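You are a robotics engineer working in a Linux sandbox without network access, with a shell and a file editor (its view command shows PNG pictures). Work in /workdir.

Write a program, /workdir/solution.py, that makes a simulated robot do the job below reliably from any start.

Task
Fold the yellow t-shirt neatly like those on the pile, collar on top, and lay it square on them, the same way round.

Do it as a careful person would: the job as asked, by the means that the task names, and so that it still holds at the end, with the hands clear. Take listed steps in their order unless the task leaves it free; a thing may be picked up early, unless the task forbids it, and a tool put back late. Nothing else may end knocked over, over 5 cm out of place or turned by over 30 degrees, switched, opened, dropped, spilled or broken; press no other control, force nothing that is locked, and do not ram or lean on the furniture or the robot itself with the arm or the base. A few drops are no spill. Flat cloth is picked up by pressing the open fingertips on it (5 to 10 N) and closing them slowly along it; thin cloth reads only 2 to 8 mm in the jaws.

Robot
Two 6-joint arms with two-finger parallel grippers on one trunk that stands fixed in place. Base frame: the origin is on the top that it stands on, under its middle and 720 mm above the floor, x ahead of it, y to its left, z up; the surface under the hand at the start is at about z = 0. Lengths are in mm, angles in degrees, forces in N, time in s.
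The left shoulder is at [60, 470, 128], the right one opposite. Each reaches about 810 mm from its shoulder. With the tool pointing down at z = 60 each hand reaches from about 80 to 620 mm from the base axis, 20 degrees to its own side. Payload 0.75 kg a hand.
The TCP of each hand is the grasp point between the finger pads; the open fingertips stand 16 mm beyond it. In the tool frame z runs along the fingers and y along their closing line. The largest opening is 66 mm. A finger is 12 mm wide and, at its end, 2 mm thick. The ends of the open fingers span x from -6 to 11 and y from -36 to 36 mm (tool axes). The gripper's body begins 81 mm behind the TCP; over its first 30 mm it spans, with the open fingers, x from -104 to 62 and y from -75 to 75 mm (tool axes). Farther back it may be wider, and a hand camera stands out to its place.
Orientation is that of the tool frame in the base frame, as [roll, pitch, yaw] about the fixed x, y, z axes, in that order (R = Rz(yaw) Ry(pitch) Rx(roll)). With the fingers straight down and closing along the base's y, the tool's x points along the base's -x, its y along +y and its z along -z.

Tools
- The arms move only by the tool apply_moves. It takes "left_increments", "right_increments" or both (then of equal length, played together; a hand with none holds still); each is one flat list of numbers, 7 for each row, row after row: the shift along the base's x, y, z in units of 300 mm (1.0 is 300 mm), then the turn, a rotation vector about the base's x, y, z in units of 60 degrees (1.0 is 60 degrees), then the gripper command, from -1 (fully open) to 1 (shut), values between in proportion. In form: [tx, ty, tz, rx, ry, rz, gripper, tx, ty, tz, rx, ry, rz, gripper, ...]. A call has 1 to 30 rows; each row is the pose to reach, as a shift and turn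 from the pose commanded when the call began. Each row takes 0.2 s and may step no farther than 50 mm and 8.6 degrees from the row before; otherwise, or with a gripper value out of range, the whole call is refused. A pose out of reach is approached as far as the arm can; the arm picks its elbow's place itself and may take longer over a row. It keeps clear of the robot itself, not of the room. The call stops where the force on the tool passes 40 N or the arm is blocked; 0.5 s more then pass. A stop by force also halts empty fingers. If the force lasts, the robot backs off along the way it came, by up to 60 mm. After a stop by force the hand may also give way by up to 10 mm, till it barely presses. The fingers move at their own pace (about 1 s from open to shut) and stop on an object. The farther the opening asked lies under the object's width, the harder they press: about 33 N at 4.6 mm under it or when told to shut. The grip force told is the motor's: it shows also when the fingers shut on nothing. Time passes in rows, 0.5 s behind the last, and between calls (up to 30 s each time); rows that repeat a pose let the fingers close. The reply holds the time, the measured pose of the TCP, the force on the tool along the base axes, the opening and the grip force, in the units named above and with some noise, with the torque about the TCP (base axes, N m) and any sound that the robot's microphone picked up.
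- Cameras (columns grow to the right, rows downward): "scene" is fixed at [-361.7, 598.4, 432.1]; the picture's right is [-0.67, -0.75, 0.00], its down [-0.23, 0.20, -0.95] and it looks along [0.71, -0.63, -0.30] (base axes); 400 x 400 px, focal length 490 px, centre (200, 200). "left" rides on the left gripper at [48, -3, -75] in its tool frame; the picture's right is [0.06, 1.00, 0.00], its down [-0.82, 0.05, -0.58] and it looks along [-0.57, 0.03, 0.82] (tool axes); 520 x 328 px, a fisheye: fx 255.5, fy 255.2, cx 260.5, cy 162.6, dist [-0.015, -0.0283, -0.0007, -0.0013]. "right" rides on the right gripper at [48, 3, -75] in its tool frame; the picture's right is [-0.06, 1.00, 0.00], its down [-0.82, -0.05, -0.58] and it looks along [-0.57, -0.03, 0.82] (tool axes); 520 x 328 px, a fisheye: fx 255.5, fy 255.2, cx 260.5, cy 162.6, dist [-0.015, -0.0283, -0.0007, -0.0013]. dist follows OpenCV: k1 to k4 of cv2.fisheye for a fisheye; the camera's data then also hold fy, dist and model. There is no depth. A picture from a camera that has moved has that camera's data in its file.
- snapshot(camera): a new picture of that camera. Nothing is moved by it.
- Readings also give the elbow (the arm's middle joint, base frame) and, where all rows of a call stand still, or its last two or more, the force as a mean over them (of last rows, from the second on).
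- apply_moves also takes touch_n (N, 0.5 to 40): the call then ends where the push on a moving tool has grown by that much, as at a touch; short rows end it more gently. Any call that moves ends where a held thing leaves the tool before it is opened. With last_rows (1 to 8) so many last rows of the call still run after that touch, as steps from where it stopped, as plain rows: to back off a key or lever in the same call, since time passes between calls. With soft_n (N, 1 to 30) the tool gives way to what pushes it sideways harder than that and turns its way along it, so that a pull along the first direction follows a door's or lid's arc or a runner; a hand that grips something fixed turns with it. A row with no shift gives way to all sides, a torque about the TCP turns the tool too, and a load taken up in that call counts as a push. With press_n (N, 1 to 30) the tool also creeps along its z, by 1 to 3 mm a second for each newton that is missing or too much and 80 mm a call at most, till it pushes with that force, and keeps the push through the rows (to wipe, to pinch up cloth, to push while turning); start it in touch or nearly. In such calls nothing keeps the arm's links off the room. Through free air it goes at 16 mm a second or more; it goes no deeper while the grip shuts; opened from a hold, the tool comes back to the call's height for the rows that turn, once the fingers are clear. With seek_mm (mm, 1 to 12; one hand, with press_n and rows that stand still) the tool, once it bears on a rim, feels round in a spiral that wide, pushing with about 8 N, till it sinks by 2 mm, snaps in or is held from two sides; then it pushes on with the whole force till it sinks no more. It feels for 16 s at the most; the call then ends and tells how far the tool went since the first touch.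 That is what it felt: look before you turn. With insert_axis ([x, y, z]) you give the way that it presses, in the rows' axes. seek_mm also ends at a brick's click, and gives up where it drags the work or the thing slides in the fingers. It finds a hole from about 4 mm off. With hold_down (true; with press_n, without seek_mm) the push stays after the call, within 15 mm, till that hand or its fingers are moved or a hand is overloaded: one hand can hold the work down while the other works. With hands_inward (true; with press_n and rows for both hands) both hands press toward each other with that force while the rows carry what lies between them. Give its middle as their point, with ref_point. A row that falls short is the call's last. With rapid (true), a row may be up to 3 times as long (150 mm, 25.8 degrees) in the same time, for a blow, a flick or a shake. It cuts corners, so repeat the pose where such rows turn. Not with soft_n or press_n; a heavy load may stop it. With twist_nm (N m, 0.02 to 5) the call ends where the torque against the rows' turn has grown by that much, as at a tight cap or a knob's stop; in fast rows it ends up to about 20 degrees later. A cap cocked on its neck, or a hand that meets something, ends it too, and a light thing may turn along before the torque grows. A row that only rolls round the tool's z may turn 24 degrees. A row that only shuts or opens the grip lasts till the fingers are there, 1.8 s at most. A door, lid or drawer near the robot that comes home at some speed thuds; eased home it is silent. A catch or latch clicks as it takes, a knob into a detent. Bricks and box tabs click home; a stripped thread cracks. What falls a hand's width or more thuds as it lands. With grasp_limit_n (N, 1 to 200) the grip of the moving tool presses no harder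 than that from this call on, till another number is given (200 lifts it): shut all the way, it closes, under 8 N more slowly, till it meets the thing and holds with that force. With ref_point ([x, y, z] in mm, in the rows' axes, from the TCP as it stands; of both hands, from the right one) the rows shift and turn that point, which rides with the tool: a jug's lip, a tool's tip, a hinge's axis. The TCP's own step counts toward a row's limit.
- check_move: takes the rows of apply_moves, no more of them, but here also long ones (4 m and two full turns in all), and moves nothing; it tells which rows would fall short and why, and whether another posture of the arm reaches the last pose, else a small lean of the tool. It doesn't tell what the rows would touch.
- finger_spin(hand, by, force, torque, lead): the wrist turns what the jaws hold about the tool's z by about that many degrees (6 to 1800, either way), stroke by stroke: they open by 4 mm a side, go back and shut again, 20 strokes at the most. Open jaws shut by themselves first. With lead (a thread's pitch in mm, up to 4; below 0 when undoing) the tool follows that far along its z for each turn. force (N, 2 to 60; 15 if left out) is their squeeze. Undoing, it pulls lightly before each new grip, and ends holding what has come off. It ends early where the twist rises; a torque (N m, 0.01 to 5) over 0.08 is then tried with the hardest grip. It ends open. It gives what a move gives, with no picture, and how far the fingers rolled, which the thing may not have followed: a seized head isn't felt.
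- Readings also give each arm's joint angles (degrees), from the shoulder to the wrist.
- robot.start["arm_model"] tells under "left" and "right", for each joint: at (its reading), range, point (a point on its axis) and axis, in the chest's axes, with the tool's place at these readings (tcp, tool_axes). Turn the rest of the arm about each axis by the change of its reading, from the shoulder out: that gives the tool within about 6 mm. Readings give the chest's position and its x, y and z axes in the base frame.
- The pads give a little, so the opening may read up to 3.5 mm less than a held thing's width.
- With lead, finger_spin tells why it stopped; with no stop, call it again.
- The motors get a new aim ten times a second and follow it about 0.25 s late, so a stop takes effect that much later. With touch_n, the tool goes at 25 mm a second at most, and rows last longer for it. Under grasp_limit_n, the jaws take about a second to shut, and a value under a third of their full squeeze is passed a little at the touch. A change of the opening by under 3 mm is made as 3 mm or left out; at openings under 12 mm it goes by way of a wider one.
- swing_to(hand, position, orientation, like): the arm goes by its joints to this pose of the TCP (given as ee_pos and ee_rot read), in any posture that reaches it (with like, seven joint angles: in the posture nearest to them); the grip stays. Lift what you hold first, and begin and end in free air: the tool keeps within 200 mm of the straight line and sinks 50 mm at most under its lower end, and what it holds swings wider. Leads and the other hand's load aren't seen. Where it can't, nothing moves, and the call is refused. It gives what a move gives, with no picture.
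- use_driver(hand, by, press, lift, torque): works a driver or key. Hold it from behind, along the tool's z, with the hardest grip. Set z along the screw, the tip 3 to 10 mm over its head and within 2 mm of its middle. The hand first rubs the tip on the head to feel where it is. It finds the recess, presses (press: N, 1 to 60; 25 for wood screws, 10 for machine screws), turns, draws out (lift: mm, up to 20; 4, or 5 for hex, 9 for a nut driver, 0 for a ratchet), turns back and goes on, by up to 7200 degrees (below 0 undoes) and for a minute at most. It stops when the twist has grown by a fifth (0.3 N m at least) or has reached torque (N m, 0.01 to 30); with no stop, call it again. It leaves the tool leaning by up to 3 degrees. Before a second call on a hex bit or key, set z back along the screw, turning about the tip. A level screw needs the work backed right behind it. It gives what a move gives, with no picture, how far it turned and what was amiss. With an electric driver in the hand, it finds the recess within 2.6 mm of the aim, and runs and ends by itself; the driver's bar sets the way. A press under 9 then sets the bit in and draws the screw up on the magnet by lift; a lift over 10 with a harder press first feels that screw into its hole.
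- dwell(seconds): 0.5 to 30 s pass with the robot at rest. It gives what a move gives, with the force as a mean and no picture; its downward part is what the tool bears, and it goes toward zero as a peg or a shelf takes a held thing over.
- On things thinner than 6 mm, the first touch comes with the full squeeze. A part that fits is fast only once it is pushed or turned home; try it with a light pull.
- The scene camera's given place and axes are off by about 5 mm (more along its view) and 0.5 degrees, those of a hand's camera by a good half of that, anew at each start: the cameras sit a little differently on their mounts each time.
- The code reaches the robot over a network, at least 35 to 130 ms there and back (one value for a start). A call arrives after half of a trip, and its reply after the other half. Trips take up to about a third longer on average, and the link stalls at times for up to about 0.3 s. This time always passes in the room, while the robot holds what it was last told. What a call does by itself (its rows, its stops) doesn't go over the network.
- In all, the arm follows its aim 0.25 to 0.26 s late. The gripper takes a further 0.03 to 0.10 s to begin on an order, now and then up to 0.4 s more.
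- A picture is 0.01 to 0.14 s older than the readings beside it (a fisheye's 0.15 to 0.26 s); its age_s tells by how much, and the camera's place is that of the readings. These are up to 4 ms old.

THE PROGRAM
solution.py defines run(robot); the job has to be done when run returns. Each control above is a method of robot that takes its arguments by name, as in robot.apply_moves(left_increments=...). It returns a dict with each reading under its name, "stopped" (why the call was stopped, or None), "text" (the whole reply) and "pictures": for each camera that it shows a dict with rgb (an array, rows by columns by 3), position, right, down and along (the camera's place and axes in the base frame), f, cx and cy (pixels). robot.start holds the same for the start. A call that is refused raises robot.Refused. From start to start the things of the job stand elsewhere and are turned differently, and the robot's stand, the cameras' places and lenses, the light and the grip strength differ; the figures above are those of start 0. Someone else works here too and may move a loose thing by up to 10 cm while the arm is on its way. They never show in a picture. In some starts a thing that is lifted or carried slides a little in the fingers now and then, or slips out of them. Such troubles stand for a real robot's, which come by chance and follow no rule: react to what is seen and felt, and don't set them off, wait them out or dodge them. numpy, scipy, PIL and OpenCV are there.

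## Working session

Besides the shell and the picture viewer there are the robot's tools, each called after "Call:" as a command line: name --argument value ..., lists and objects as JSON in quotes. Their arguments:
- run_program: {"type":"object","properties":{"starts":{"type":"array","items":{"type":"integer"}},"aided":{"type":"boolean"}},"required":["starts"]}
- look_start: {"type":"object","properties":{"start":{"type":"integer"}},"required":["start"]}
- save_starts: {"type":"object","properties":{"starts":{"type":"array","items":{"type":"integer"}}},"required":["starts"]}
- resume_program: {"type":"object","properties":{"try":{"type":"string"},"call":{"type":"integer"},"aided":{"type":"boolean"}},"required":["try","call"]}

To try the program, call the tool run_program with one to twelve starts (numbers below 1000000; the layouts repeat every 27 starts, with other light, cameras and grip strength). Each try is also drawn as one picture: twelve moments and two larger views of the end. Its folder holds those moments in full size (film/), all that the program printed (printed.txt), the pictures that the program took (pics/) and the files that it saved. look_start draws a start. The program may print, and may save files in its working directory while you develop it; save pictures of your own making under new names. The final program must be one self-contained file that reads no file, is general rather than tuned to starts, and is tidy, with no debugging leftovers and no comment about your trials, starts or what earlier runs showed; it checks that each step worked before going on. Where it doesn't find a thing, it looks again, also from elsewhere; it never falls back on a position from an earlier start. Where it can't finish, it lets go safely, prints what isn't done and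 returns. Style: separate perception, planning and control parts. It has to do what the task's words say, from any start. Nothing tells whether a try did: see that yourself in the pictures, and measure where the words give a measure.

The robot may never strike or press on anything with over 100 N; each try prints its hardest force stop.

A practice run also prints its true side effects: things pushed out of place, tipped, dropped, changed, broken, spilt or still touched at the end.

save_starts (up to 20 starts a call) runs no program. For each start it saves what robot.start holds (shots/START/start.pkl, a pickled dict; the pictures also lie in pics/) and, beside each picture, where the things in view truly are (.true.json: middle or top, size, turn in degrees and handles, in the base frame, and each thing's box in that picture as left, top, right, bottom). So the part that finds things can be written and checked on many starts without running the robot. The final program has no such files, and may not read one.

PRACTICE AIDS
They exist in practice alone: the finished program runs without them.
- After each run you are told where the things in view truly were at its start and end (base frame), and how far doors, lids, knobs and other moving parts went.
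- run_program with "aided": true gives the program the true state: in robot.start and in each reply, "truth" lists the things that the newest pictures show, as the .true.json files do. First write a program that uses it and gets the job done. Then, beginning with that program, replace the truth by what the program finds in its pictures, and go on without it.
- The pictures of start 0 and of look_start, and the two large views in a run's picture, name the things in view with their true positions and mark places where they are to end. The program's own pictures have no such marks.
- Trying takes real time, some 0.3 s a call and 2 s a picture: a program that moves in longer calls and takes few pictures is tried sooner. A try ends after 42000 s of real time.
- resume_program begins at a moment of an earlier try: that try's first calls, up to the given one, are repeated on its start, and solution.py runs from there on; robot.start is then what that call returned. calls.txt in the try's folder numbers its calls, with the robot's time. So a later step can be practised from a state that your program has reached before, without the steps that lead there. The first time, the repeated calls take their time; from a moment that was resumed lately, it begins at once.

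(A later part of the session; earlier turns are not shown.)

View /workdir/runs/004_start0/film.png

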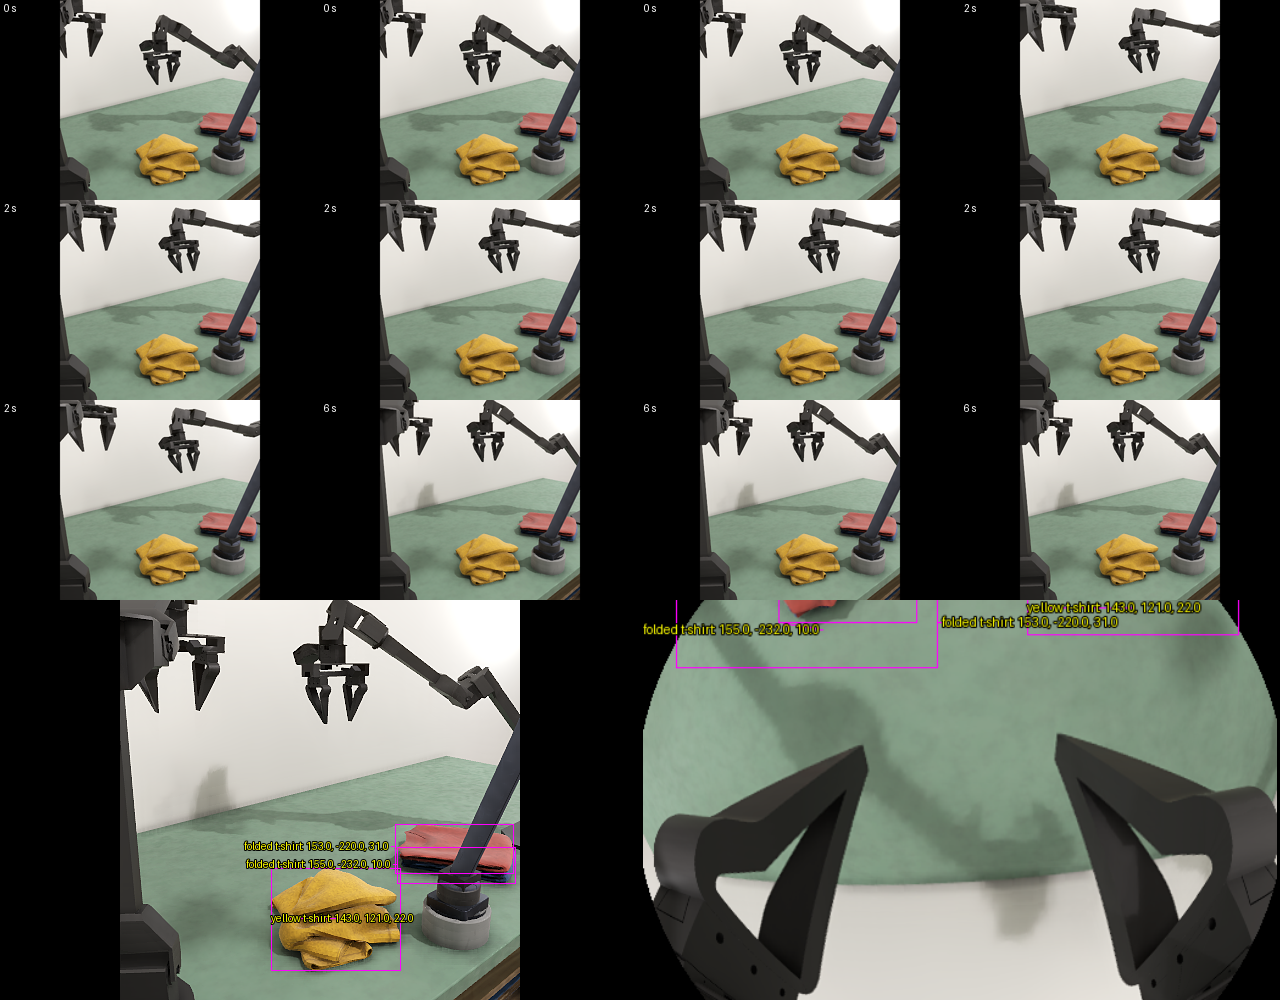

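```bash
cd /workdir/dev && cat > kin.py <<'E'
import numpy as np
from scipy.spatial.transform import Rotation as Rot
def fk(model, q, chest=(0,0,128.)):
    R=np.eye(3); t=np.zeros(3); pts=[]
    for at,p,ax,qq in zip(model['at'],model['point'],model['axis'],q):
        p=np.array(p); ax=np.array(ax)
        pts.append(R@p+t+chest)
        if np.linalg.norm(ax)<.5: continue
        Rj=Rot.from_rotvec(ax/np.linalg.norm(ax)*np.radians(qq-at)).as_matrix()
        t=t+R@(p-Rj@p); R=R@Rj
    return R@np.array(model['tcp'])+t+chest, R@np.array(model['tool_axes']).T, pts
if __name__=='__main__':
    import pickle
    np.set_printoptions(precision=3,suppress=True)
    s=pickle.load(open('/workdir/shots/0/start.pkl','rb'))
    for h in('left','right'):
        m=s['arm_model'][h]
        for q in ([0,0,0,0,0,0,0],[0,0,0,90,0,0,0],[0,0,0,90,0,90,0],[10,0,0,90,0,90,0],[0,10,0,90,0,90,0],[0,0,0,90,10,90,0],[0,0,0,90,0,90,10]):
            p,R,pts=fk(m,q); print(h,q,p,R.T.ravel(),pts[3],pts[5])
    print(fk(s['arm_model']['left'],[37.8, -3.3, 0.0, 67.9, 8.9, 125.3, 42.4])[0])
E
python3 kin.py
```

```text
left [0, 0, 0, 0, 0, 0, 0] [119.388 470.049 927.739] [ 1.    -0.001  0.001  0.001  1.     0.    -0.001 -0.     1.   ] [119.577 469.968 428.063] [119.575 470.016 728.016]
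left [0, 0, 0, 90, 0, 0, 0] [619.253 470.04  428.252] [ 0.001 -0.001 -1.     0.     1.    -0.001  1.    -0.     0.001] [119.577 469.968 428.063] [419.531 470.01  428.064]
left [0, 0, 0, 90, 0, 90, 0] [419.718 470.035 228.342] [-1.    -0.001 -0.001 -0.001  1.    -0.     0.001 -0.    -1.   ] [119.577 469.968 428.063] [419.531 470.01  428.064]
left [10, 0, 0, 90, 0, 90, 0] [414.259 407.57  228.342] [-0.985  0.173 -0.001  0.173  0.985 -0.     0.001 -0.    -1.   ] [118.666 459.623 428.063] [414.07  407.578 428.064]
left [0, 10, 0, 90, 0, 90, 0] [431.678 470.035 164.353] [-0.985 -0.001  0.173 -0.001  1.     0.    -0.173 -0.    -0.985] [170.777 469.967 413.159] [466.174 470.01  361.073]
left [0, 0, 0, 90, 10, 90, 0] [419.72  435.367 231.381] [-1.    -0.001 -0.001 -0.001  0.985 -0.174  0.001 -0.174 -0.985] [119.577 469.968 428.063] [419.531 470.024 428.073]
left [0, 0, 0, 90, 0, 90, 10] [419.705 470.056 228.342] [-0.985 -0.174 -0.001 -0.174  0.985 -0.     0.001  0.    -1.   ] [119.577 469.968 428.063] [419.531 470.01  428.064]
right [0, 0, 0, 0, 0, 0, 0] [ 119.426 -469.969  927.79 ] [ 1.     0.001  0.001 -0.001  1.    -0.    -0.001  0.     1.   ] [ 119.489 -470.031  428.024] [ 119.503 -470.012  728.043]
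right [0, 0, 0, 90, 0, 0, 0] [ 619.255 -469.958  428.087] [ 0.001  0.001 -1.    -0.     1.     0.001  1.     0.     0.001] [ 119.489 -470.031  428.024] [ 419.508 -470.005  428.01 ]
right [0, 0, 0, 90, 0, 90, 0] [ 419.585 -469.979  228.263] [-1.     0.001 -0.001  0.001  1.     0.     0.001 -0.    -1.   ] [ 119.489 -470.031  428.024] [ 419.508 -470.005  428.01 ]
right [10, 0, 0, 90, 0, 90, 0] [ 414.118 -407.538  228.263] [-0.985 -0.173 -0.001 -0.173  0.985  0.     0.001  0.    -1.   ] [ 118.591 -459.701  428.024] [ 414.047 -407.577  428.01 ]
right [0, 10, 0, 90, 0, 90, 0] [ 431.532 -469.979  164.298] [-0.985  0.001  0.173  0.001  1.    -0.    -0.173 -0.    -0.985] [ 170.684 -470.03   413.136] [ 466.142 -470.004  361.024]
right [0, 0, 0, 90, 10, 90, 0] [ 419.585 -435.288  231.296] [-1.     0.001 -0.001  0.001  0.985  0.174  0.001  0.174 -0.985] [ 119.489 -470.031  428.024] [ 419.508 -469.999  428.004]
right [0, 0, 0, 90, 0, 90, 10] [ 419.58  -470.003  228.263] [-0.985  0.174 -0.001  0.174  0.985  0.     0.001 -0.    -1.   ] [ 119.489 -470.031  428.024] [ 419.508 -470.005  428.01 ]
[264.349 279.71  364.657]
```

```bash
cd /workdir/dev && cat > lib0.py <<'E'
import numpy as np, time, pickle, os
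from scipy.spatial.transform import Rotation as Rot
np.set_printoptions(precision=1,suppress=True,linewidth=200)
H=('left','right')
SH={'left':np.array([60,470,128.]),'right':np.array([60,-470,128.])}
def Rz(a): return Rot.from_euler('z',a,degrees=True).as_matrix()
def Ry(a): return Rot.from_euler('y',a,degrees=True).as_matrix()
def Rx(a): return Rot.from_euler('x',a,degrees=True).as_matrix()
def R_of(rpy): return Rot.from_euler('xyz', rpy, degrees=True).as_matrix()
def ori(yaw=0,tilt=0,az=None):
    """fingers down, camera looking toward azimuth yaw; then tips tilted toward azimuth az"""
    az=yaw if az is None else az
    return Rz(az)@Ry(-tilt)@Rz(yaw-az)@Ry(180)
def azim(h,p): return np.degrees(np.arctan2(p[1]-SH[h][1],p[0]-SH[h][0]))
L1=np.hypot(59.5,300); A1=np.degrees(np.arctan2(59.5,300))
def ik(h,p,R):
    w=np.array(p)-199.7*R[:,2]-SH[h]
    az=np.degrees(np.arctan2(w[1],w[0])); r=np.hypot(w[0],w[1]); d=np.linalg.norm(w)
    c=(d*d-L1*L1-300**2)/(2*L1*300)
    if abs(c)>1: return None,-1-(d-606)
    e=np.degrees(np.arccos(c)); q4=e+A1
    q2=np.degrees(np.arctan2(r,w[2]))-np.degrees(np.arctan2(300*np.sin(np.radians(e)),L1+300*c))-A1
    M=(Rz(az)@Ry(q2+q4)).T@R
    a,b,cc=Rot.from_matrix(M).as_euler('ZYZ',degrees=True)
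    s=-1 if h=='left' else 1
    q=np.array([s*az,q2,0,q4,s*a,b,s*cc])
    m=min(70-q2,q2+104,178-q4,e-8,126-b,175-abs(cc),175-abs(a))
    return q,m
class Arms:
    def __init__(s, robot):
        s.r=robot; s.last=robot.start; s.n=0; s.log=[]
        s.sync(robot.start)
        s.g={h:float(np.clip(1-robot.start[h+'_grip_width']/33,-1,1)) if robot.start[h+'_grip_width']>12 else 1. for h in H}
    def sync(s,r):
        s.p={h:np.array(r[h+'_ee_pos'],float) for h in H}
        s.R={h:R_of(r[h+'_ee_rot']) for h in H}; s.last=r
    def rows(s,rows,**kw):
        a={}
        for h,L in rows.items():
            a[h+'_increments']=[float(v) for p,R,g in L for v in [*((np.array(p)-s.p[h])/300),*(Rot.from_matrix(R@s.R[h].T).as_rotvec(degrees=True)/60),g]]
            s.g[h]=L[-1][2]
        t=time.time()
        r=s.r.apply_moves(**a,**kw); s.n+=1
        s.sync(r)
        print(f"[{s.n}] t={r['time_s']} real {time.time()-t:.1f}",r['stopped'] or '',*[f"{h[0]} p{s.p[h]} err{s.p[h]-rows[h][-1][0]} F{np.array(r[h+'_wrist_force'])} w{r[h+'_grip_width']}" for h in rows],*[f'{k}:{v}' for k,v in r.items() if 'reach' in k or 'sound' in k or 'touch' in k or 'press' in k],flush=True)
        return r
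    def move(s, step=40, turn=8, hold=0, kw={}, **goal):
        n=1; G={}
        for h,(p,R,g) in goal.items():
            p=s.p[h] if p is None else np.array(p,float); R=s.R[h] if R is None else R; g=s.g[h] if g is None else g
            G[h]=(p,R,g)
            n=max(n,int(np.ceil(np.linalg.norm(p-s.p[h])/step)),int(np.ceil(np.degrees(Rot.from_matrix(R@s.R[h].T).magnitude())/turn)))
        rows={}
        for h,(p,R,g) in G.items():
            rv=Rot.from_matrix(R@s.R[h].T).as_rotvec()
            rows[h]=[(s.p[h]+(p-s.p[h])*k/n,Rot.from_rotvec(rv*k/n).as_matrix()@s.R[h],g) for k in range(1,n+1)]+[(p,R,g)]*hold
        N=n+hold
        for i in range(0,N,30):
            r=s.rows({h:L[i:i+30] for h,L in rows.items()},**kw)
        return r
    def snap(s,c):
        r=s.r.snapshot(camera=c); s.n+=1
        s.log.append(dict(n=s.n,cam=c,pic=r['pictures'][c],truth=r.get('truth'),read={k:v for k,v in s.last.items() if k not in('pictures','text')}))
        pickle.dump(s.log,open('log.pkl','wb'))
        s.truth=r.get('truth')
        return r['pictures'][c]
E
python3 - <<'E'
import sys; sys.path.insert(0,'/workdir/dev')
from lib0 import *
print(ik('left',[264.5,279.5,364.8],R_of([179.5,-12.4,-179.9])))
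print(ik('right',[266.2,-88.8,256.0],R_of([-179.5,-15.1,179.5])))
print(ori(0), R_of([180,0,180]))
for h,p in (('left',[200,150,450]),('left',[300,100,450]),('left',[350,150,500]),('right',[200,-220,350]),('right',[350,-100,450])):
  for tilt in (10,20,35,50):
    az=azim(h,p)
    print(h,p,tilt,ik(h,p,ori(az+(165 if h=='left' else -165),tilt,az)))
E
```

```text
(array([ 37.8,  -3.3,   0. ,  67.8,   8.8, 125.3,  42.4]), np.float64(0.7244235559701053))
(array([ 56. ,  22.3,   0. ,  55.1,  13.2, 111. ,  60.2]), np.float64(14.957199167348321))
[[-1.  0.  0.]
 [ 0.  1.  0.]
 [-0.  0. -1.]] [[-1.  0.  0.]
 [ 0.  1.  0.]
 [ 0.  0. -1.]]
left [200, 150, 450] 10 (None, np.float64(-1.6237507485259357))
left [200, 150, 450] 20 (array([ 66.4,   1.7,   0. ,  43.5,  -0. , 114.8, 165. ]), np.float64(10.000000000000028))
left [200, 150, 450] 35 (array([ 66.4, -12.2,   0. ,  65.4,  -0. ,  91.8, 165. ]), np.float64(10.000000000000028))
left [200, 150, 450] 50 (array([ 66.4, -23.1,   0. ,  82.9,  -0. ,  70.2, 165. ]), np.float64(10.000000000000028))
left [300, 100, 450] 10 (None, np.float64(-53.88540619004709))
left [300, 100, 450] 20 (None, np.float64(-26.403320842040102))
left [300, 100, 450] 35 (array([ 57. ,   7.8,   0. ,  41.3,  -0. ,  95.9, 165. ]), np.float64(10.000000000000028))
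left [300, 100, 450] 50 (array([ 57. ,  -6.4,   0. ,  67.4,   0. ,  69. , 165. ]), np.float64(10.000000000000028))
left [350, 150, 500] 10 (None, np.float64(-88.63696157078618))
left [350, 150, 500] 20 (None, np.float64(-62.37380210051424))
left [350, 150, 500] 35 (None, np.float64(-17.52600417396127))
left [350, 150, 500] 50 (array([ 47.8,  -0.9,   0. ,  49.2,  -0. ,  81.7, 165. ]), np.float64(10.000000000000028))
right [200, -220, 350] 10 (array([ 60.8, -16. ,   0. ,  83.7,   0. , 102.3, 165. ]), np.float64(10.0))
right [200, -220, 350] 20 (array([ 60.8, -22.7,   0. ,  91.2,   0. ,  91.5, 165. ]), np.float64(10.0))
right [200, -220, 350] 35 (array([ 60.8, -32.4,   0. , 102.9,   0. ,  74.6, 165. ]), np.float64(10.0))
right [200, -220, 350] 50 (array([ 60.8, -41.4,   0. , 114.8,   0. ,  56.7, 165. ]), np.float64(10.0))
right [350, -100, 450] 10 (None, np.float64(-72.2095670834891))
right [350, -100, 450] 20 (None, np.float64(-43.996982354147804))
right [350, -100, 450] 35 (array([ 51.9,  18.5,   0. ,  24.4,   0. , 102.1, 165. ]), np.float64(5.173033155264099))
right [350, -100, 450] 50 (array([ 51.9,  -0.4,   0. ,  60.4,   0. ,  70. , 165. ]), np.float64(10.0))
```

```bash
cd /workdir && cat > solution.py <<'E'
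import sys; sys.path.insert(0,'/workdir/dev')
from lib0 import *
def look(h,p,tilt,spin=165):
    az=azim(h,p); return (p,ori(az+(spin if h=='left' else -spin),tilt,az),-1)
def run(robot):
    A=Arms(robot)
    A.move(left=look('left',[250,250,330],20,80),right=look('right',[280,-200,300],20,80))
    A.snap('left');A.snap('right')
    A.move(left=look('left',[160,140,250],35),right=look('right',[160,-200,200],35))
    A.snap('left');A.snap('right');A.snap('scene')
    A.move(left=look('left',[330,150,450],50),right=look('right',[330,-150,450],50))
    A.snap('left');A.snap('right')
    A.move(left=look('left',[400,300,400],40),right=look('right',[400,-300,400],40))
    A.snap('left');A.snap('right')
E
```

```text
(no output)
```

Call:
run_program --starts '[0]' --aided true

```text
start 0: the program ran to its end; ended at 6 s after 13 calls; force stops 0; side effects: none; picture: runs/005_start0/film.png
truly, at the start (base frame, mm): yellow t-shirt middle [143.0, 121.0, 22.0], its own corners (two of the hem, then the upper outer ends) [[96.0, 91.0, 3.0], [146.0, 127.0, 2.0], [184.0, 64.0, 1.0], [84.0, 229.0, 1.0]], the middle of its top edge [184.0, 162.0, 2.0], 22% lying open; folded t-shirt middle [153.0, -220.0, 31.0], turned -62.0 degrees; folded t-shirt middle [155.0, -232.0, 10.0], turned -65.0 degrees
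truly, at the end (base frame, mm): yellow t-shirt middle [143.0, 121.0, 22.0], its own corners (two of the hem, then the upper outer ends) [[96.0, 91.0, 3.0], [146.0, 127.0, 2.0], [184.0, 64.0, 1.0], [84.0, 229.0, 1.0]], the middle of its top edge [184.0, 162.0, 2.0], 22% lying open; folded t-shirt middle [153.0, -220.0, 31.0], turned -62.0 degrees; folded t-shirt middle [155.0, -232.0, 10.0], turned -65.0 degrees
[1] t=2.5 real 4.2 stopped in row 6 (right hand): the arm was blocked; the commanded pose is now the measured one l p[250.5 250.4 328.8] err[ 0.5  0.4 -1.2] F[0.3 0.1 0.3] w66.0 r p[ 357.2 -101.1  353.5] err[77.2 98.9 53.5] F[5.2 5.1 8.8] w66.0
[4] t=3.7 real 1.5  l p[241.8 238.8 321.7] err[81.8 98.8 71.7] F[ 1.3 -1.7  2.8] w66.0 r p[ 357.2 -101.   353.4] err[197.2  99.  153.4] F[2.4 2.7 4.8] w66.0 right hand out of reach, approached as far as the arm can:row 1 (row 1: joint 3, 5 at its end (1 is at the shoulder); short by 30.0 mm and 8.0 degrees)
[8] t=4.9 real 1.6  l p[244.3 232.  328.4] err[ -85.7   82.  -121.6] F[-1.5  2.1 -3. ] w66.0 r p[ 357.2 -101.   353.3] err[ 27.2  49.  -96.7] F[3.  2.9 4.3] w66.0 right hand out of reach, approached as far as the arm can:row 1 (row 1: joint 3, 5 at its end (1 is at the shoulder); short by 9.0 mm and 8.0 degrees)
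[11] t=6.0 real 1.6  l p[256.6 234.8 331.4] err[-143.4  -65.2  -68.6] F[-0.9  0.4 -1.5] w66.0 r p[ 357.2 -101.   353.2] err[-42.8 199.  -46.8] F[1.5 2.8 4.8] w66.0 right hand out of reach, approached as far as the arm can:row 1 (row 1: joint 3, 5 at its end (1 is at the shoulder); short by 14.0 mm and 8.0 degrees)
```

```bash
cd /workdir/dev && cat >> lib0.py <<'E'
    def jmove(s, step=45, turn=8, kw={}, **goal):
        Q={}
        for h,(p,R,g) in goal.items():
            q1,m=ik(h,p,R)
            if q1 is None or m<0: raise ValueError(f'unreachable {h} {p} {q1} {m}')
            Q[h]=(ik(h,s.p[h],s.R[h])[0],q1,s.g[h] if g is None else g)
        for n in range(1,200):
            rows={h:[(*fk(h,a+(b-a)*k/n),g) for k in range(0,n+1)] for h,(a,b,g) in Q.items()}
            if all(np.linalg.norm(u[0]-v[0])<step and np.degrees(Rot.from_matrix(u[1]@v[1].T).magnitude())<turn for L in rows.values() for u,v in zip(L,L[1:])): break
        for i in range(1,n+1,20):
            r=s.rows({h:L[i:i+20] for h,L in rows.items()},**kw)
        return r
def fk(h,q):
    s=-1 if h=='left' else 1
    A=Rz(s*q[0])@Ry(q[1]); B=A@Ry(q[3]); R=B@Rz(s*q[4])@Ry(q[5])@Rz(s*q[6])
    return SH[h]+A@[59.5,0,300]+300*B[:,2]+199.7*R[:,2],R
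E
cd /workdir; sed -i 's/A\.move/A.jmove/' solution.py; sed -i "s/look('left',\[250,250,330\],20,80)/look('left',[250,250,330],20,80)/" solution.py
```

```text
(no output)
```

Call:
run_program --starts '[0]' --aided true

```text
start 0: the program crashed; ended at 0 s after 0 calls; force stops 0; side effects: none; picture: runs/006_start0/film.png
truly, at the start (base frame, mm): yellow t-shirt middle [143.0, 121.0, 22.0], its own corners (two of the hem, then the upper outer ends) [[96.0, 91.0, 3.0], [146.0, 127.0, 2.0], [184.0, 64.0, 1.0], [84.0, 229.0, 1.0]], the middle of its top edge [184.0, 162.0, 2.0], 22% lying open; folded t-shirt middle [153.0, -220.0, 31.0], turned -62.0 degrees; folded t-shirt middle [155.0, -232.0, 10.0], turned -65.0 degrees
truly, at the end (base frame, mm): yellow t-shirt middle [143.0, 121.0, 22.0], its own corners (two of the hem, then the upper outer ends) [[96.0, 91.0, 3.0], [146.0, 127.0, 2.0], [184.0, 64.0, 1.0], [84.0, 229.0, 1.0]], the middle of its top edge [184.0, 162.0, 2.0], 22% lying open; folded t-shirt middle [153.0, -220.0, 31.0], turned -62.0 degrees; folded t-shirt middle [155.0, -232.0, 10.0], turned -65.0 degrees
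Traceback (most recent call last):
  File "solution.py", line 7, in run
    A.jmove(left=look('left',[250,250,330],20,80),right=look('right',[280,-200,300],20,80))
    ~~~~~~~^^^^^^^^^^^^^^^^^^^^^^^^^^^^^^^^^^^^^^^^^^^^^^^^^^^^^^^^^^^^^^^^^^^^^^^^^^^^^^^^
  File "/workdir/dev/lib0.py", line 74, in jmove
    rows={h:[(*fk(h,a+(b-a)*k/n),g) for k in range(0,n+1)] for h,(a,b,g) in Q.items()}
                       ~^~
TypeError: unsupported operand type(s) for -: 'float' and 'NoneType'
```

```bash
cd /workdir; sed -i "s/Q\[h\]=(ik(h,s.p\[h\],s.R\[h\])\[0\],q1/Q[h]=(np.array(s.last[h+'_joint angles']),q1/" dev/lib0.py
```

```text
(no output)
```

Call:
run_program --starts '[0]' --aided true

```text
start 0: the program ran to its end; ended at 12 s after 13 calls; force stops 0; side effects: none; picture: runs/007_start0/film.png
truly, at the start (base frame, mm): yellow t-shirt middle [143.0, 121.0, 22.0], its own corners (two of the hem, then the upper outer ends) [[96.0, 91.0, 3.0], [146.0, 127.0, 2.0], [184.0, 64.0, 1.0], [84.0, 229.0, 1.0]], the middle of its top edge [184.0, 162.0, 2.0], 22% lying open; folded t-shirt middle [153.0, -220.0, 31.0], turned -62.0 degrees; folded t-shirt middle [155.0, -232.0, 10.0], turned -65.0 degrees
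truly, at the end (base frame, mm): yellow t-shirt middle [143.0, 121.0, 22.0], its own corners (two of the hem, then the upper outer ends) [[96.0, 91.0, 3.0], [146.0, 127.0, 2.0], [184.0, 64.0, 1.0], [84.0, 229.0, 1.0]], the middle of its top edge [184.0, 162.0, 2.0], 22% lying open
[1] t=2.5 real 4.6 stopped in row 7 (right hand): the arm was blocked; the commanded pose is now the measured one l p[250.7 250.1 328.7] err[ 0.7  0.1 -1.3] F[ 0.4 -0.1  0.6] w66.0 r p[ 358.  -102.5  354.8] err[78.  97.5 54.8] F[3.3 2.6 5.1] w66.0
[4] t=6.3 real 6.0 stopped in row 12 (right hand): the arm was blocked; the commanded pose is now the measured one l p[161.5 140.7 248.3] err[ 1.5  0.7 -1.7] F[-0.4  0.2 -0.1] w66.0 r p[248.2 -23.1 328.6] err[ 88.2 176.9 128.6] F[3.8 6.6 8.3] w66.0
[8] t=8.8 real 4.1  l p[330.1 147.5 446.2] err[ 0.1 -2.5 -3.8] F[-2.4  2.9 -4.3] w66.0 r p[ 345.9 -130.2  469.4] err[15.9 19.8 19.4] F[2.  1.8 0.7] w66.0
[11] t=11.4 real 4.7 stopped in row 6 (right hand): the arm was blocked; the commanded pose is now the measured one l p[403.7 297.5 402.6] err[ 3.7 -2.5  2.6] F[-0.7 -0.2 -0.9] w66.0 r p[ 387.5 -172.3  474.1] err[-12.5 127.7  74.1] F[ 0.1 -0.6 -2.3] w66.0
```

```bash
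cd /workdir; python3 - <<'E'
import pickle
for e in pickle.load(open('runs/007_start0/log.pkl','rb')): print(e['n'],e['cam'],e['read']['left_joint angles'],e['read']['right_joint angles'])
import os
for i in sorted(int(x) for x in os.listdir('shots')):
    s=pickle.load(open(f'shots/{i}/start.pkl','rb')); print(i,s['left_ee_pos'],s['left_joint angles'][3],s['right_ee_pos'],s['right_joint angles'][3], end=' | ')
E
cat >> dev/lib0.py <<'E'
def swing(s,h,p,R):
    q,m=ik(h,p,R)
    t=time.time()
    r=s.r.swing_to(hand=h,position=[float(v) for v in p],orientation=[float(v) for v in Rot.from_matrix(R).as_euler('xyz',degrees=True)],like=[float(v) for v in q]); s.n+=1
    s.sync(r); print(f"[{s.n}] swing t={r['time_s']} real {time.time()-t:.1f}",r['stopped'],s.p[h],s.p[h]-p,r[h+'_joint angles'],q)
Arms.swing=swing
E
python3 - <<'E'
s=open('/workdir/solution.py').read()
s=s.replace("    A.jmove(left=look('left',[250,250,330],20,80)","    A.swing('right',*look('right',[280,-200,300],20,80)[:2])\n    A.jmove(left=look('left',[250,250,330],20,80)")
open('/workdir/solution.py','w').write(s)
E
```

```text
2 left [49.6, -22.7, 0.0, 95.3, -0.7, 88.3, 80.5] [51.1, 38.7, 0.0, 2.6, -0.4, 126.8, 79.4]
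3 right [49.6, -22.7, 0.0, 95.3, -0.7, 88.3, 80.5] [51.1, 38.7, 0.0, 2.6, -0.4, 126.8, 79.4]
5 left [73.6, -23.7, 0.0, 116.0, -1.6, 53.9, 166.0] [67.5, 41.9, 0.0, 2.5, -1.1, 126.8, 153.6]
6 right [73.6, -23.7, 0.0, 116.0, -1.6, 53.9, 166.0] [67.5, 41.9, 0.0, 2.5, -1.1, 126.8, 153.6]
7 scene [73.6, -23.7, 0.0, 116.0, -1.6, 53.9, 166.0] [67.5, 41.9, 0.0, 2.5, -1.1, 126.8, 153.6]
9 left [50.1, -10.5, 0.0, 72.4, -0.1, 68.4, 165.2] [49.9, 26.5, 0.0, 2.0, 0.0, 116.7, 164.4]
10 right [50.1, -10.5, 0.0, 72.4, -0.1, 68.4, 165.2] [49.9, 26.5, 0.0, 2.0, 0.0, 116.7, 164.4]
12 left [26.8, -14.6, 0.0, 80.6, -0.3, 73.9, 164.9] [42.1, 24.9, 0.0, 4.3, 0.4, 115.3, 164.5]
13 right [26.8, -14.6, 0.0, 80.6, -0.3, 73.9, 164.9] [42.1, 24.9, 0.0, 4.3, 0.4, 115.3, 164.5]
0 [271.8, 319.7, 349.8] 81.1 [287.7, 3.9, 221.9] 10.7 | 1 [319.5, 479.9, 247.0] 105.2 [394.8, -469.7, 202.1] 99.3 | 2 [263.3, 325.8, 351.7] 82.2 [394.8, -469.9, 202.3] 99.3 | 3 [356.5, 303.2, 290.5] 80.3 [284.2, -43.1, 250.6] 42.1 | 4 [303.9, 288.6, 340.2] 75.0 [287.2, -11.0, 223.0] 33.0 | 5 [271.6, 410.9, 304.2] 99.0 [394.7, -470.2, 202.2] 99.3 | 6 [352.6, 459.5, 247.9] 99.2 [394.3, -469.8, 201.9] 99.4 | 7 [335.3, 250.5, 273.6] 81.3 [285.5, -33.9, 258.5] 32.4 | 8 [347.9, 231.7, 245.4] 82.2 [286.5, -9.9, 222.8] 32.6 | 9 [346.2, 430.0, 266.7] 96.1 [394.9, -469.8, 202.3] 99.3 | 10 [421.0, 405.5, 253.6] 82.2 [394.8, -469.7, 202.5] 99.3 | 11 [291.6, 448.4, 289.9] 100.4 [394.6, -469.9, 201.9] 99.3 | 12 [280.2, 216.1, 300.1] 78.8 [347.1, -52.5, 222.8] 37.1 | 13 [279.7, 312.3, 321.1] 86.8 [394.6, -468.6, 202.0] 99.3 | 14 [330.2, 488.3, 249.4] 102.8 [394.8, -469.5, 202.4] 99.3 | 15 [306.6, 450.2, 328.1] 88.9 [287.5, 3.1, 222.3] 15.6 | 16 [295.6, 195.6, 263.7] 81.3 [349.0, -37.3, 222.3] 23.7 | 17 [307.0, 284.9, 316.9] 80.5 [394.6, -470.0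, 202.2] 99.3 | 18 [309.7, 282.3, 327.9] 76.7 [347.1, -54.4, 222.8] 38.3 | 19 [291.1, 447.3, 336.3] 89.2 [395.0, -470.5, 202.5] 99.3 | 20 [284.6, 401.6, 339.3] 87.9 [394.6, -470.2, 202.1] 99.3 | 21 [278.7, 391.4, 299.8] 98.1 [394.5, -469.6, 201.8] 99.4 | 22 [365.0, 417.2, 315.2] 80.7 [394.8, -469.3, 202.3] 99.3 | 23 [290.3, 348.5, 333.4] 85.3 [287.6, 1.8, 223.3] 18.8 | 24 [275.5, 223.3, 317.5] 76.2 [286.7, -8.9, 222.8] 31.1 | 25 [283.3, 427.4, 265.5] 106.4 [394.6, -469.7, 202.4] 99.3 | 26 [316.0, 384.9, 252.2] 102.4 [394.7, -468.7, 202.1] 99.3 | 27 [306.5, 352.5, 294.7] 92.7 [395.0, -469.8, 202.3] 99.3 | 28 [286.7, 306.0, 356.3] 75.4 [394.5, -469.9, 202.1] 99.3 | 29 [325.6, 473.1, 288.8] 95.3 [394.9, -469.6, 202.1] 99.3 | 54 [314.1, 478.4, 345.7] 83.2 [394.8, -470.0, 202.2] 99.3 | 55 [312.8, 394.4, 318.3] 88.6 [394.5, -469.8, 202.3] 99.4 | 
```

Call:
run_program --starts '[0]' --aided true

```text
start 0: the program ran to its end; ended at 14 s after 14 calls; force stops 0; side effects: none; picture: runs/008_start0/film.png
truly, at the start (base frame, mm): yellow t-shirt middle [143.0, 121.0, 22.0], its own corners (two of the hem, then the upper outer ends) [[96.0, 91.0, 3.0], [146.0, 127.0, 2.0], [184.0, 64.0, 1.0], [84.0, 229.0, 1.0]], the middle of its top edge [184.0, 162.0, 2.0], 22% lying open; folded t-shirt middle [153.0, -220.0, 31.0], turned -62.0 degrees; folded t-shirt middle [155.0, -232.0, 10.0], turned -65.0 degrees
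truly, at the end (base frame, mm): yellow t-shirt middle [143.0, 121.0, 22.0], its own corners (two of the hem, then the upper outer ends) [[96.0, 91.0, 3.0], [146.0, 127.0, 2.0], [184.0, 64.0, 1.0], [84.0, 229.0, 1.0]], the middle of its top edge [184.0, 162.0, 2.0], 22% lying open
[1] swing t=2.4 real 4.3 None [357.5 -92.1 338. ] [ 77.5 107.9  38. ] [51.8, 40.8, 0.0, 2.5, 0.0, 126.8, 79.1] [ 50.8 -14.    0.   93.6  -0.   80.4  80. ]
[2] t=5.0 real 4.3 stopped in row 7 (right hand): the arm was blocked; the commanded pose is now the measured one l p[250.5 250.2 328.9] err[ 0.5  0.2 -1.1] F[1.2 0.5 0.2] w66.0 r p[ 353.1 -119.9  386.4] err[73.1 80.1 86.4] F[4.5 4.3 7.8] w66.0
[5] t=8.8 real 5.6 stopped in row 12 (right hand): the arm was blocked; the commanded pose is now the measured one l p[161.9 140.7 249.1] err[ 1.9  0.7 -0.9] F[-0.5 -0.5 -0.4] w66.0 r p[251.8 -28.7 337.6] err[ 91.8 171.3 137.6] F[2.1 3.6 4. ] w66.0
[9] t=11.3 real 3.3  l p[329.9 146.9 446.4] err[-0.1 -3.1 -3.6] F[-2.2  1.1 -4.4] w66.0 r p[ 345.9 -130.5  470.2] err[15.9 19.5 20.2] F[1.  2.4 1.3] w66.0
[12] t=13.9 real 3.8 stopped in row 6 (right hand): the arm was blocked; the commanded pose is now the measured one l p[404.2 298.1 402.4] err[ 4.2 -1.9  2.4] F[-1.4  1.  -2.8] w66.0 r p[ 390.6 -175.1  473.8] err[ -9.4 124.9  73.8] F[0.3 0.4 0.1] w66.0
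```

```bash
cd /workdir; cat >> dev/lib0.py <<'E'
def unlock(s,h):
    q=np.array(s.last[h+'_joint angles'])
    if q[3]>20: return
    a=q.copy(); a[5]=127; a[3]=max(a[3],A1); b=a+[0,-15,0,30,0,0,0]
    L=[q+(a-q)*k/2 for k in (1,2)]+[a+(b-a)*k/5 for k in range(1,6)]
    r=s.rows({h:[(*fk(h,x),s.g[h]) for x in L]}); print(r[h+'_joint angles'],b)
Arms.unlock=unlock
E
sed -i "s/    A.swing.*/    A.unlock('right')/" solution.py
```

```text
(no output)
```

Call:
run_program --starts '[0]' --aided true

```text
start 0: the program ran to its end; ended at 12 s after 14 calls; force stops 0; side effects: none; picture: runs/009_start0/film.png
truly, at the start (base frame, mm): yellow t-shirt middle [143.0, 121.0, 22.0], its own corners (two of the hem, then the upper outer ends) [[96.0, 91.0, 3.0], [146.0, 127.0, 2.0], [184.0, 64.0, 1.0], [84.0, 229.0, 1.0]], the middle of its top edge [184.0, 162.0, 2.0], 22% lying open; folded t-shirt middle [153.0, -220.0, 31.0], turned -62.0 degrees; folded t-shirt middle [155.0, -232.0, 10.0], turned -65.0 degrees
truly, at the end (base frame, mm): yellow t-shirt middle [143.0, 121.0, 22.0], its own corners (two of the hem, then the upper outer ends) [[96.0, 91.0, 3.0], [146.0, 127.0, 2.0], [184.0, 64.0, 1.0], [84.0, 229.0, 1.0]], the middle of its top edge [184.0, 162.0, 2.0], 22% lying open
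[1] t=2.0 real 4.0  r p[251.  -71.  221.2] err[ 3.2  8.2 -5.6] F[4.7 8.3 2.4] w66.0 right hand out of reach, approached as far as the arm can:row 7 (row 7: joint 5 at its end (1 is at the shoulder); short by 7.0 mm and 2.0 degrees)
[64.3, 36.1, 0.0, 40.1, 0.3, 125.5, 63.9] [ 64.3  35.1   0.   41.2   0.1 127.   63.8]
[2] t=4.0 real 4.9  l p[251.4 249.7 329.5] err[ 1.4 -0.3 -0.5] F[ 3.1 -1.1  2.5] w66.0 r p[ 278.5 -200.5  308.6] err[-1.5 -0.5  8.6] F[2.6 2.5 2.5] w66.0
[5] t=7.0 real 6.4  l p[158.9 140.8 248. ] err[-1.1  0.8 -2. ] F[ 1.2 -3.6  1.6] w66.0 r p[ 162.  -204.   202.5] err[ 2.  -4.   2.5] F[2.2 1.8 1.1] w66.0
[9] t=9.6 real 5.3  l p[327.5 147.1 446.1] err[-2.5 -2.9 -3.9] F[-2.2  1.1 -4.5] w66.0 r p[ 328.5 -148.   444.9] err[-1.5  2.  -5.1] F[-2.9 -1.4 -3.5] w66.0
[12] t=11.6 real 3.4  l p[404.9 298.5 402.6] err[ 4.9 -1.5  2.6] F[ 3.3 -2.2  2.8] w66.0 r p[ 402.5 -297.9  402.5] err[2.5 2.1 2.5] F[2.9 1.9 4.1] w66.0
```

```bash
cd /workdir; cat > dev/mont.py <<'E'
import sys,glob,os
from PIL import Image, ImageDraw
def mont(files,out,cols=3,scale=1.0,label=True):
    ims=[Image.open(f).convert('RGB') for f in files]
    ims=[i.resize((int(i.width*scale),int(i.height*scale)),Image.LANCZOS) for i in ims]
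    w=max(i.width for i in ims); h=max(i.height for i in ims)
    W=Image.new('RGB',(w*min(cols,len(ims)),h*((len(ims)+cols-1)//cols)))
    for k,(i,f) in enumerate(zip(ims,files)):
        if label: ImageDraw.Draw(i).text((3,3),os.path.basename(f)[:-4],fill=(255,0,0))
        W.paste(i,((k%cols)*w,(k//cols)*h))
    W.save(out)
if __name__=='__main__':
    run=glob.glob(f'/workdir/runs/{sys.argv[1]}_*')[0]
    pat=sys.argv[2] if len(sys.argv)>2 else '*'
    fs=sorted(f for p in pat.split(',') for f in glob.glob(f'{run}/pics/{p}.png') if not os.path.basename(f).startswith('000'))
    mont(fs,'/workdir/pics/m.png',int(sys.argv[3]) if len(sys.argv)>3 else 3,float(sys.argv[4]) if len(sys.argv)>4 else 1)
E
python3 dev/mont.py 009
```

```text
(no output)
```

View /workdir/pics/m.png

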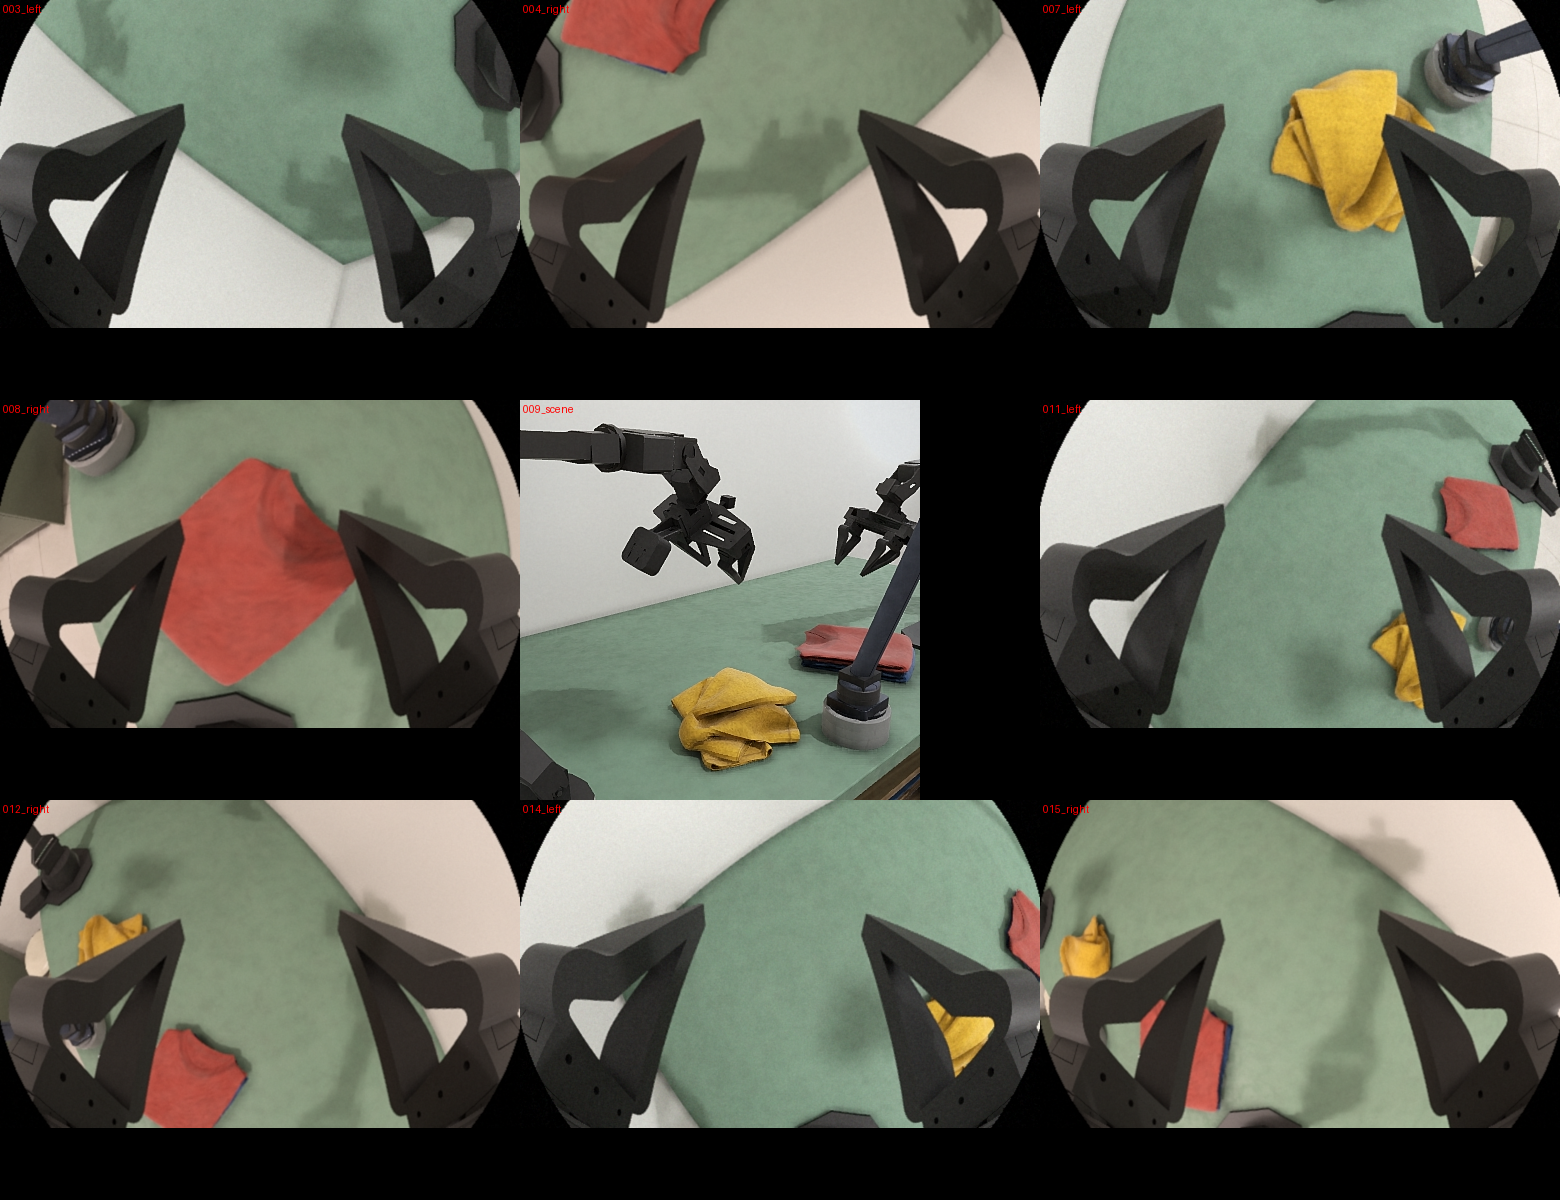

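```bash
cd /workdir; cat > dev/cam.py <<'E'
import numpy as np, cv2, json
from PIL import Image
def load(path):
    d=json.load(open(path[:-4]+'.json')); d={k:(np.array(v) if isinstance(v,list) else v) for k,v in d.items()}
    d['rgb']=np.array(Image.open(path).convert('RGB')); return d
def axes(p): return np.array([p['right'],p['down'],p['along']],float)
def project(p,X):
    c=(np.asarray(X,float)-p['position'])@axes(p).T
    if p.get('model')=='fisheye':
        r=np.hypot(c[...,0],c[...,1])+1e-9; th=np.arctan2(r,c[...,2]); k=p['dist']; t2=th*th
        d=th*(1+t2*(k[0]+t2*(k[1]+t2*(k[2]+t2*k[3]))))
        d=np.where(th<1.3,d,1e3)
        return np.stack([p['cx']+p['f']*d*c[...,0]/r,p['cy']+p['fy']*d*c[...,1]/r],-1)
    z=np.maximum(c[...,2],1e-3)
    return np.stack([p['cx']+p['f']*c[...,0]/z,p['cy']+p['f']*c[...,1]/z],-1)
def rays(p,uv):
    uv=np.asarray(uv,float); x=(uv[...,0]-p['cx'])/p['f']; y=(uv[...,1]-p['cy'])/p.get('fy',p['f'])
    if p.get('model')=='fisheye':
        d=np.hypot(x,y)+1e-9; th=d.copy(); k=p['dist']
        for _ in range(12):
            t2=th*th; th=d/(1+t2*(k[0]+t2*(k[1]+t2*(k[2]+t2*k[3]))))
        c=np.stack([np.sin(th)*x/d,np.sin(th)*y/d,np.cos(th)],-1)
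    else:
        c=np.stack([x,y,np.ones_like(x)],-1); c/=np.linalg.norm(c,axis=-1,keepdims=True)
    return c@axes(p)
def onplane(p,uv,z=0):
    d=rays(p,uv); return p['position']+d*((z-p['position'][2])/d[...,2])[...,None]
def ortho(p,z=0,x=(-150,750),y=(-600,600),s=2.,img=None):
    X,Y=np.meshgrid(np.arange(x[1],x[0],-s),np.arange(y[1],y[0],-s),indexing='ij')
    uv=project(p,np.stack([X,Y,np.full_like(X,z)],-1)).astype(np.float32)
    return cv2.remap(p['rgb'] if img is None else img,uv[...,0],uv[...,1],cv2.INTER_CUBIC if img is None else cv2.INTER_LINEAR)
def grid(im,x=(-150,750),y=(-600,600),s=2.):
    im=im.copy()
    for gx in range(-1000,1000,100):
        for gy in range(-1000,1000,100):
            c=(int((y[1]-gy)/s),int((x[1]-gx)/s)); cv2.drawMarker(im,c,(0,0,255) if gx and gy else (255,255,255),cv2.MARKER_CROSS,5,1)
    return im
def mark(im,P,col=(255,0,255),x=(-150,750),y=(-600,600),s=2.,txt=None):
    for i,q in enumerate(P):
        c=(int((y[1]-q[1])/s),int((x[1]-q[0])/s)); cv2.circle(im,c,3,col,1)
        if txt: cv2.putText(im,txt[i],(c[0]+4,c[1]),0,.35,col)
    return im
def tile(ims,cols):
    h=max(i.shape[0] for i in ims); w=max(i.shape[1] for i in ims)
    W=np.zeros((h*((len(ims)+cols-1)//cols),w*min(cols,len(ims)),3),np.uint8)
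    for k,i in enumerate(ims): W[k//cols*h:k//cols*h+i.shape[0],k%cols*w:k%cols*w+i.shape[1]]=i
    return W
def save(im,name='m'): Image.fromarray(im).save(f'/workdir/pics/{name}.png')
E
python3 - <<'E'
import sys; sys.path.insert(0,'/workdir/dev')
from cam import *
import glob
ims=[]
a=np.radians(-62); R=np.array([[np.cos(a),-np.sin(a)],[np.sin(a),np.cos(a)]])
C=np.array([153,-220])+np.array([[-94,-114],[94,-114],[94,114],[-94,114]])@R.T
for f in sorted(glob.glob('runs/009_start0/pics/0*.png'))[5:]:
    p=load(f); im=grid(ortho(p,z=0)); 
    mark(im,onplane(p,project(p,np.c_[C,[40]*4]),0))
    ims.append(im)
save(tile(ims[:6],3))
E
```

```text
(no output)
```

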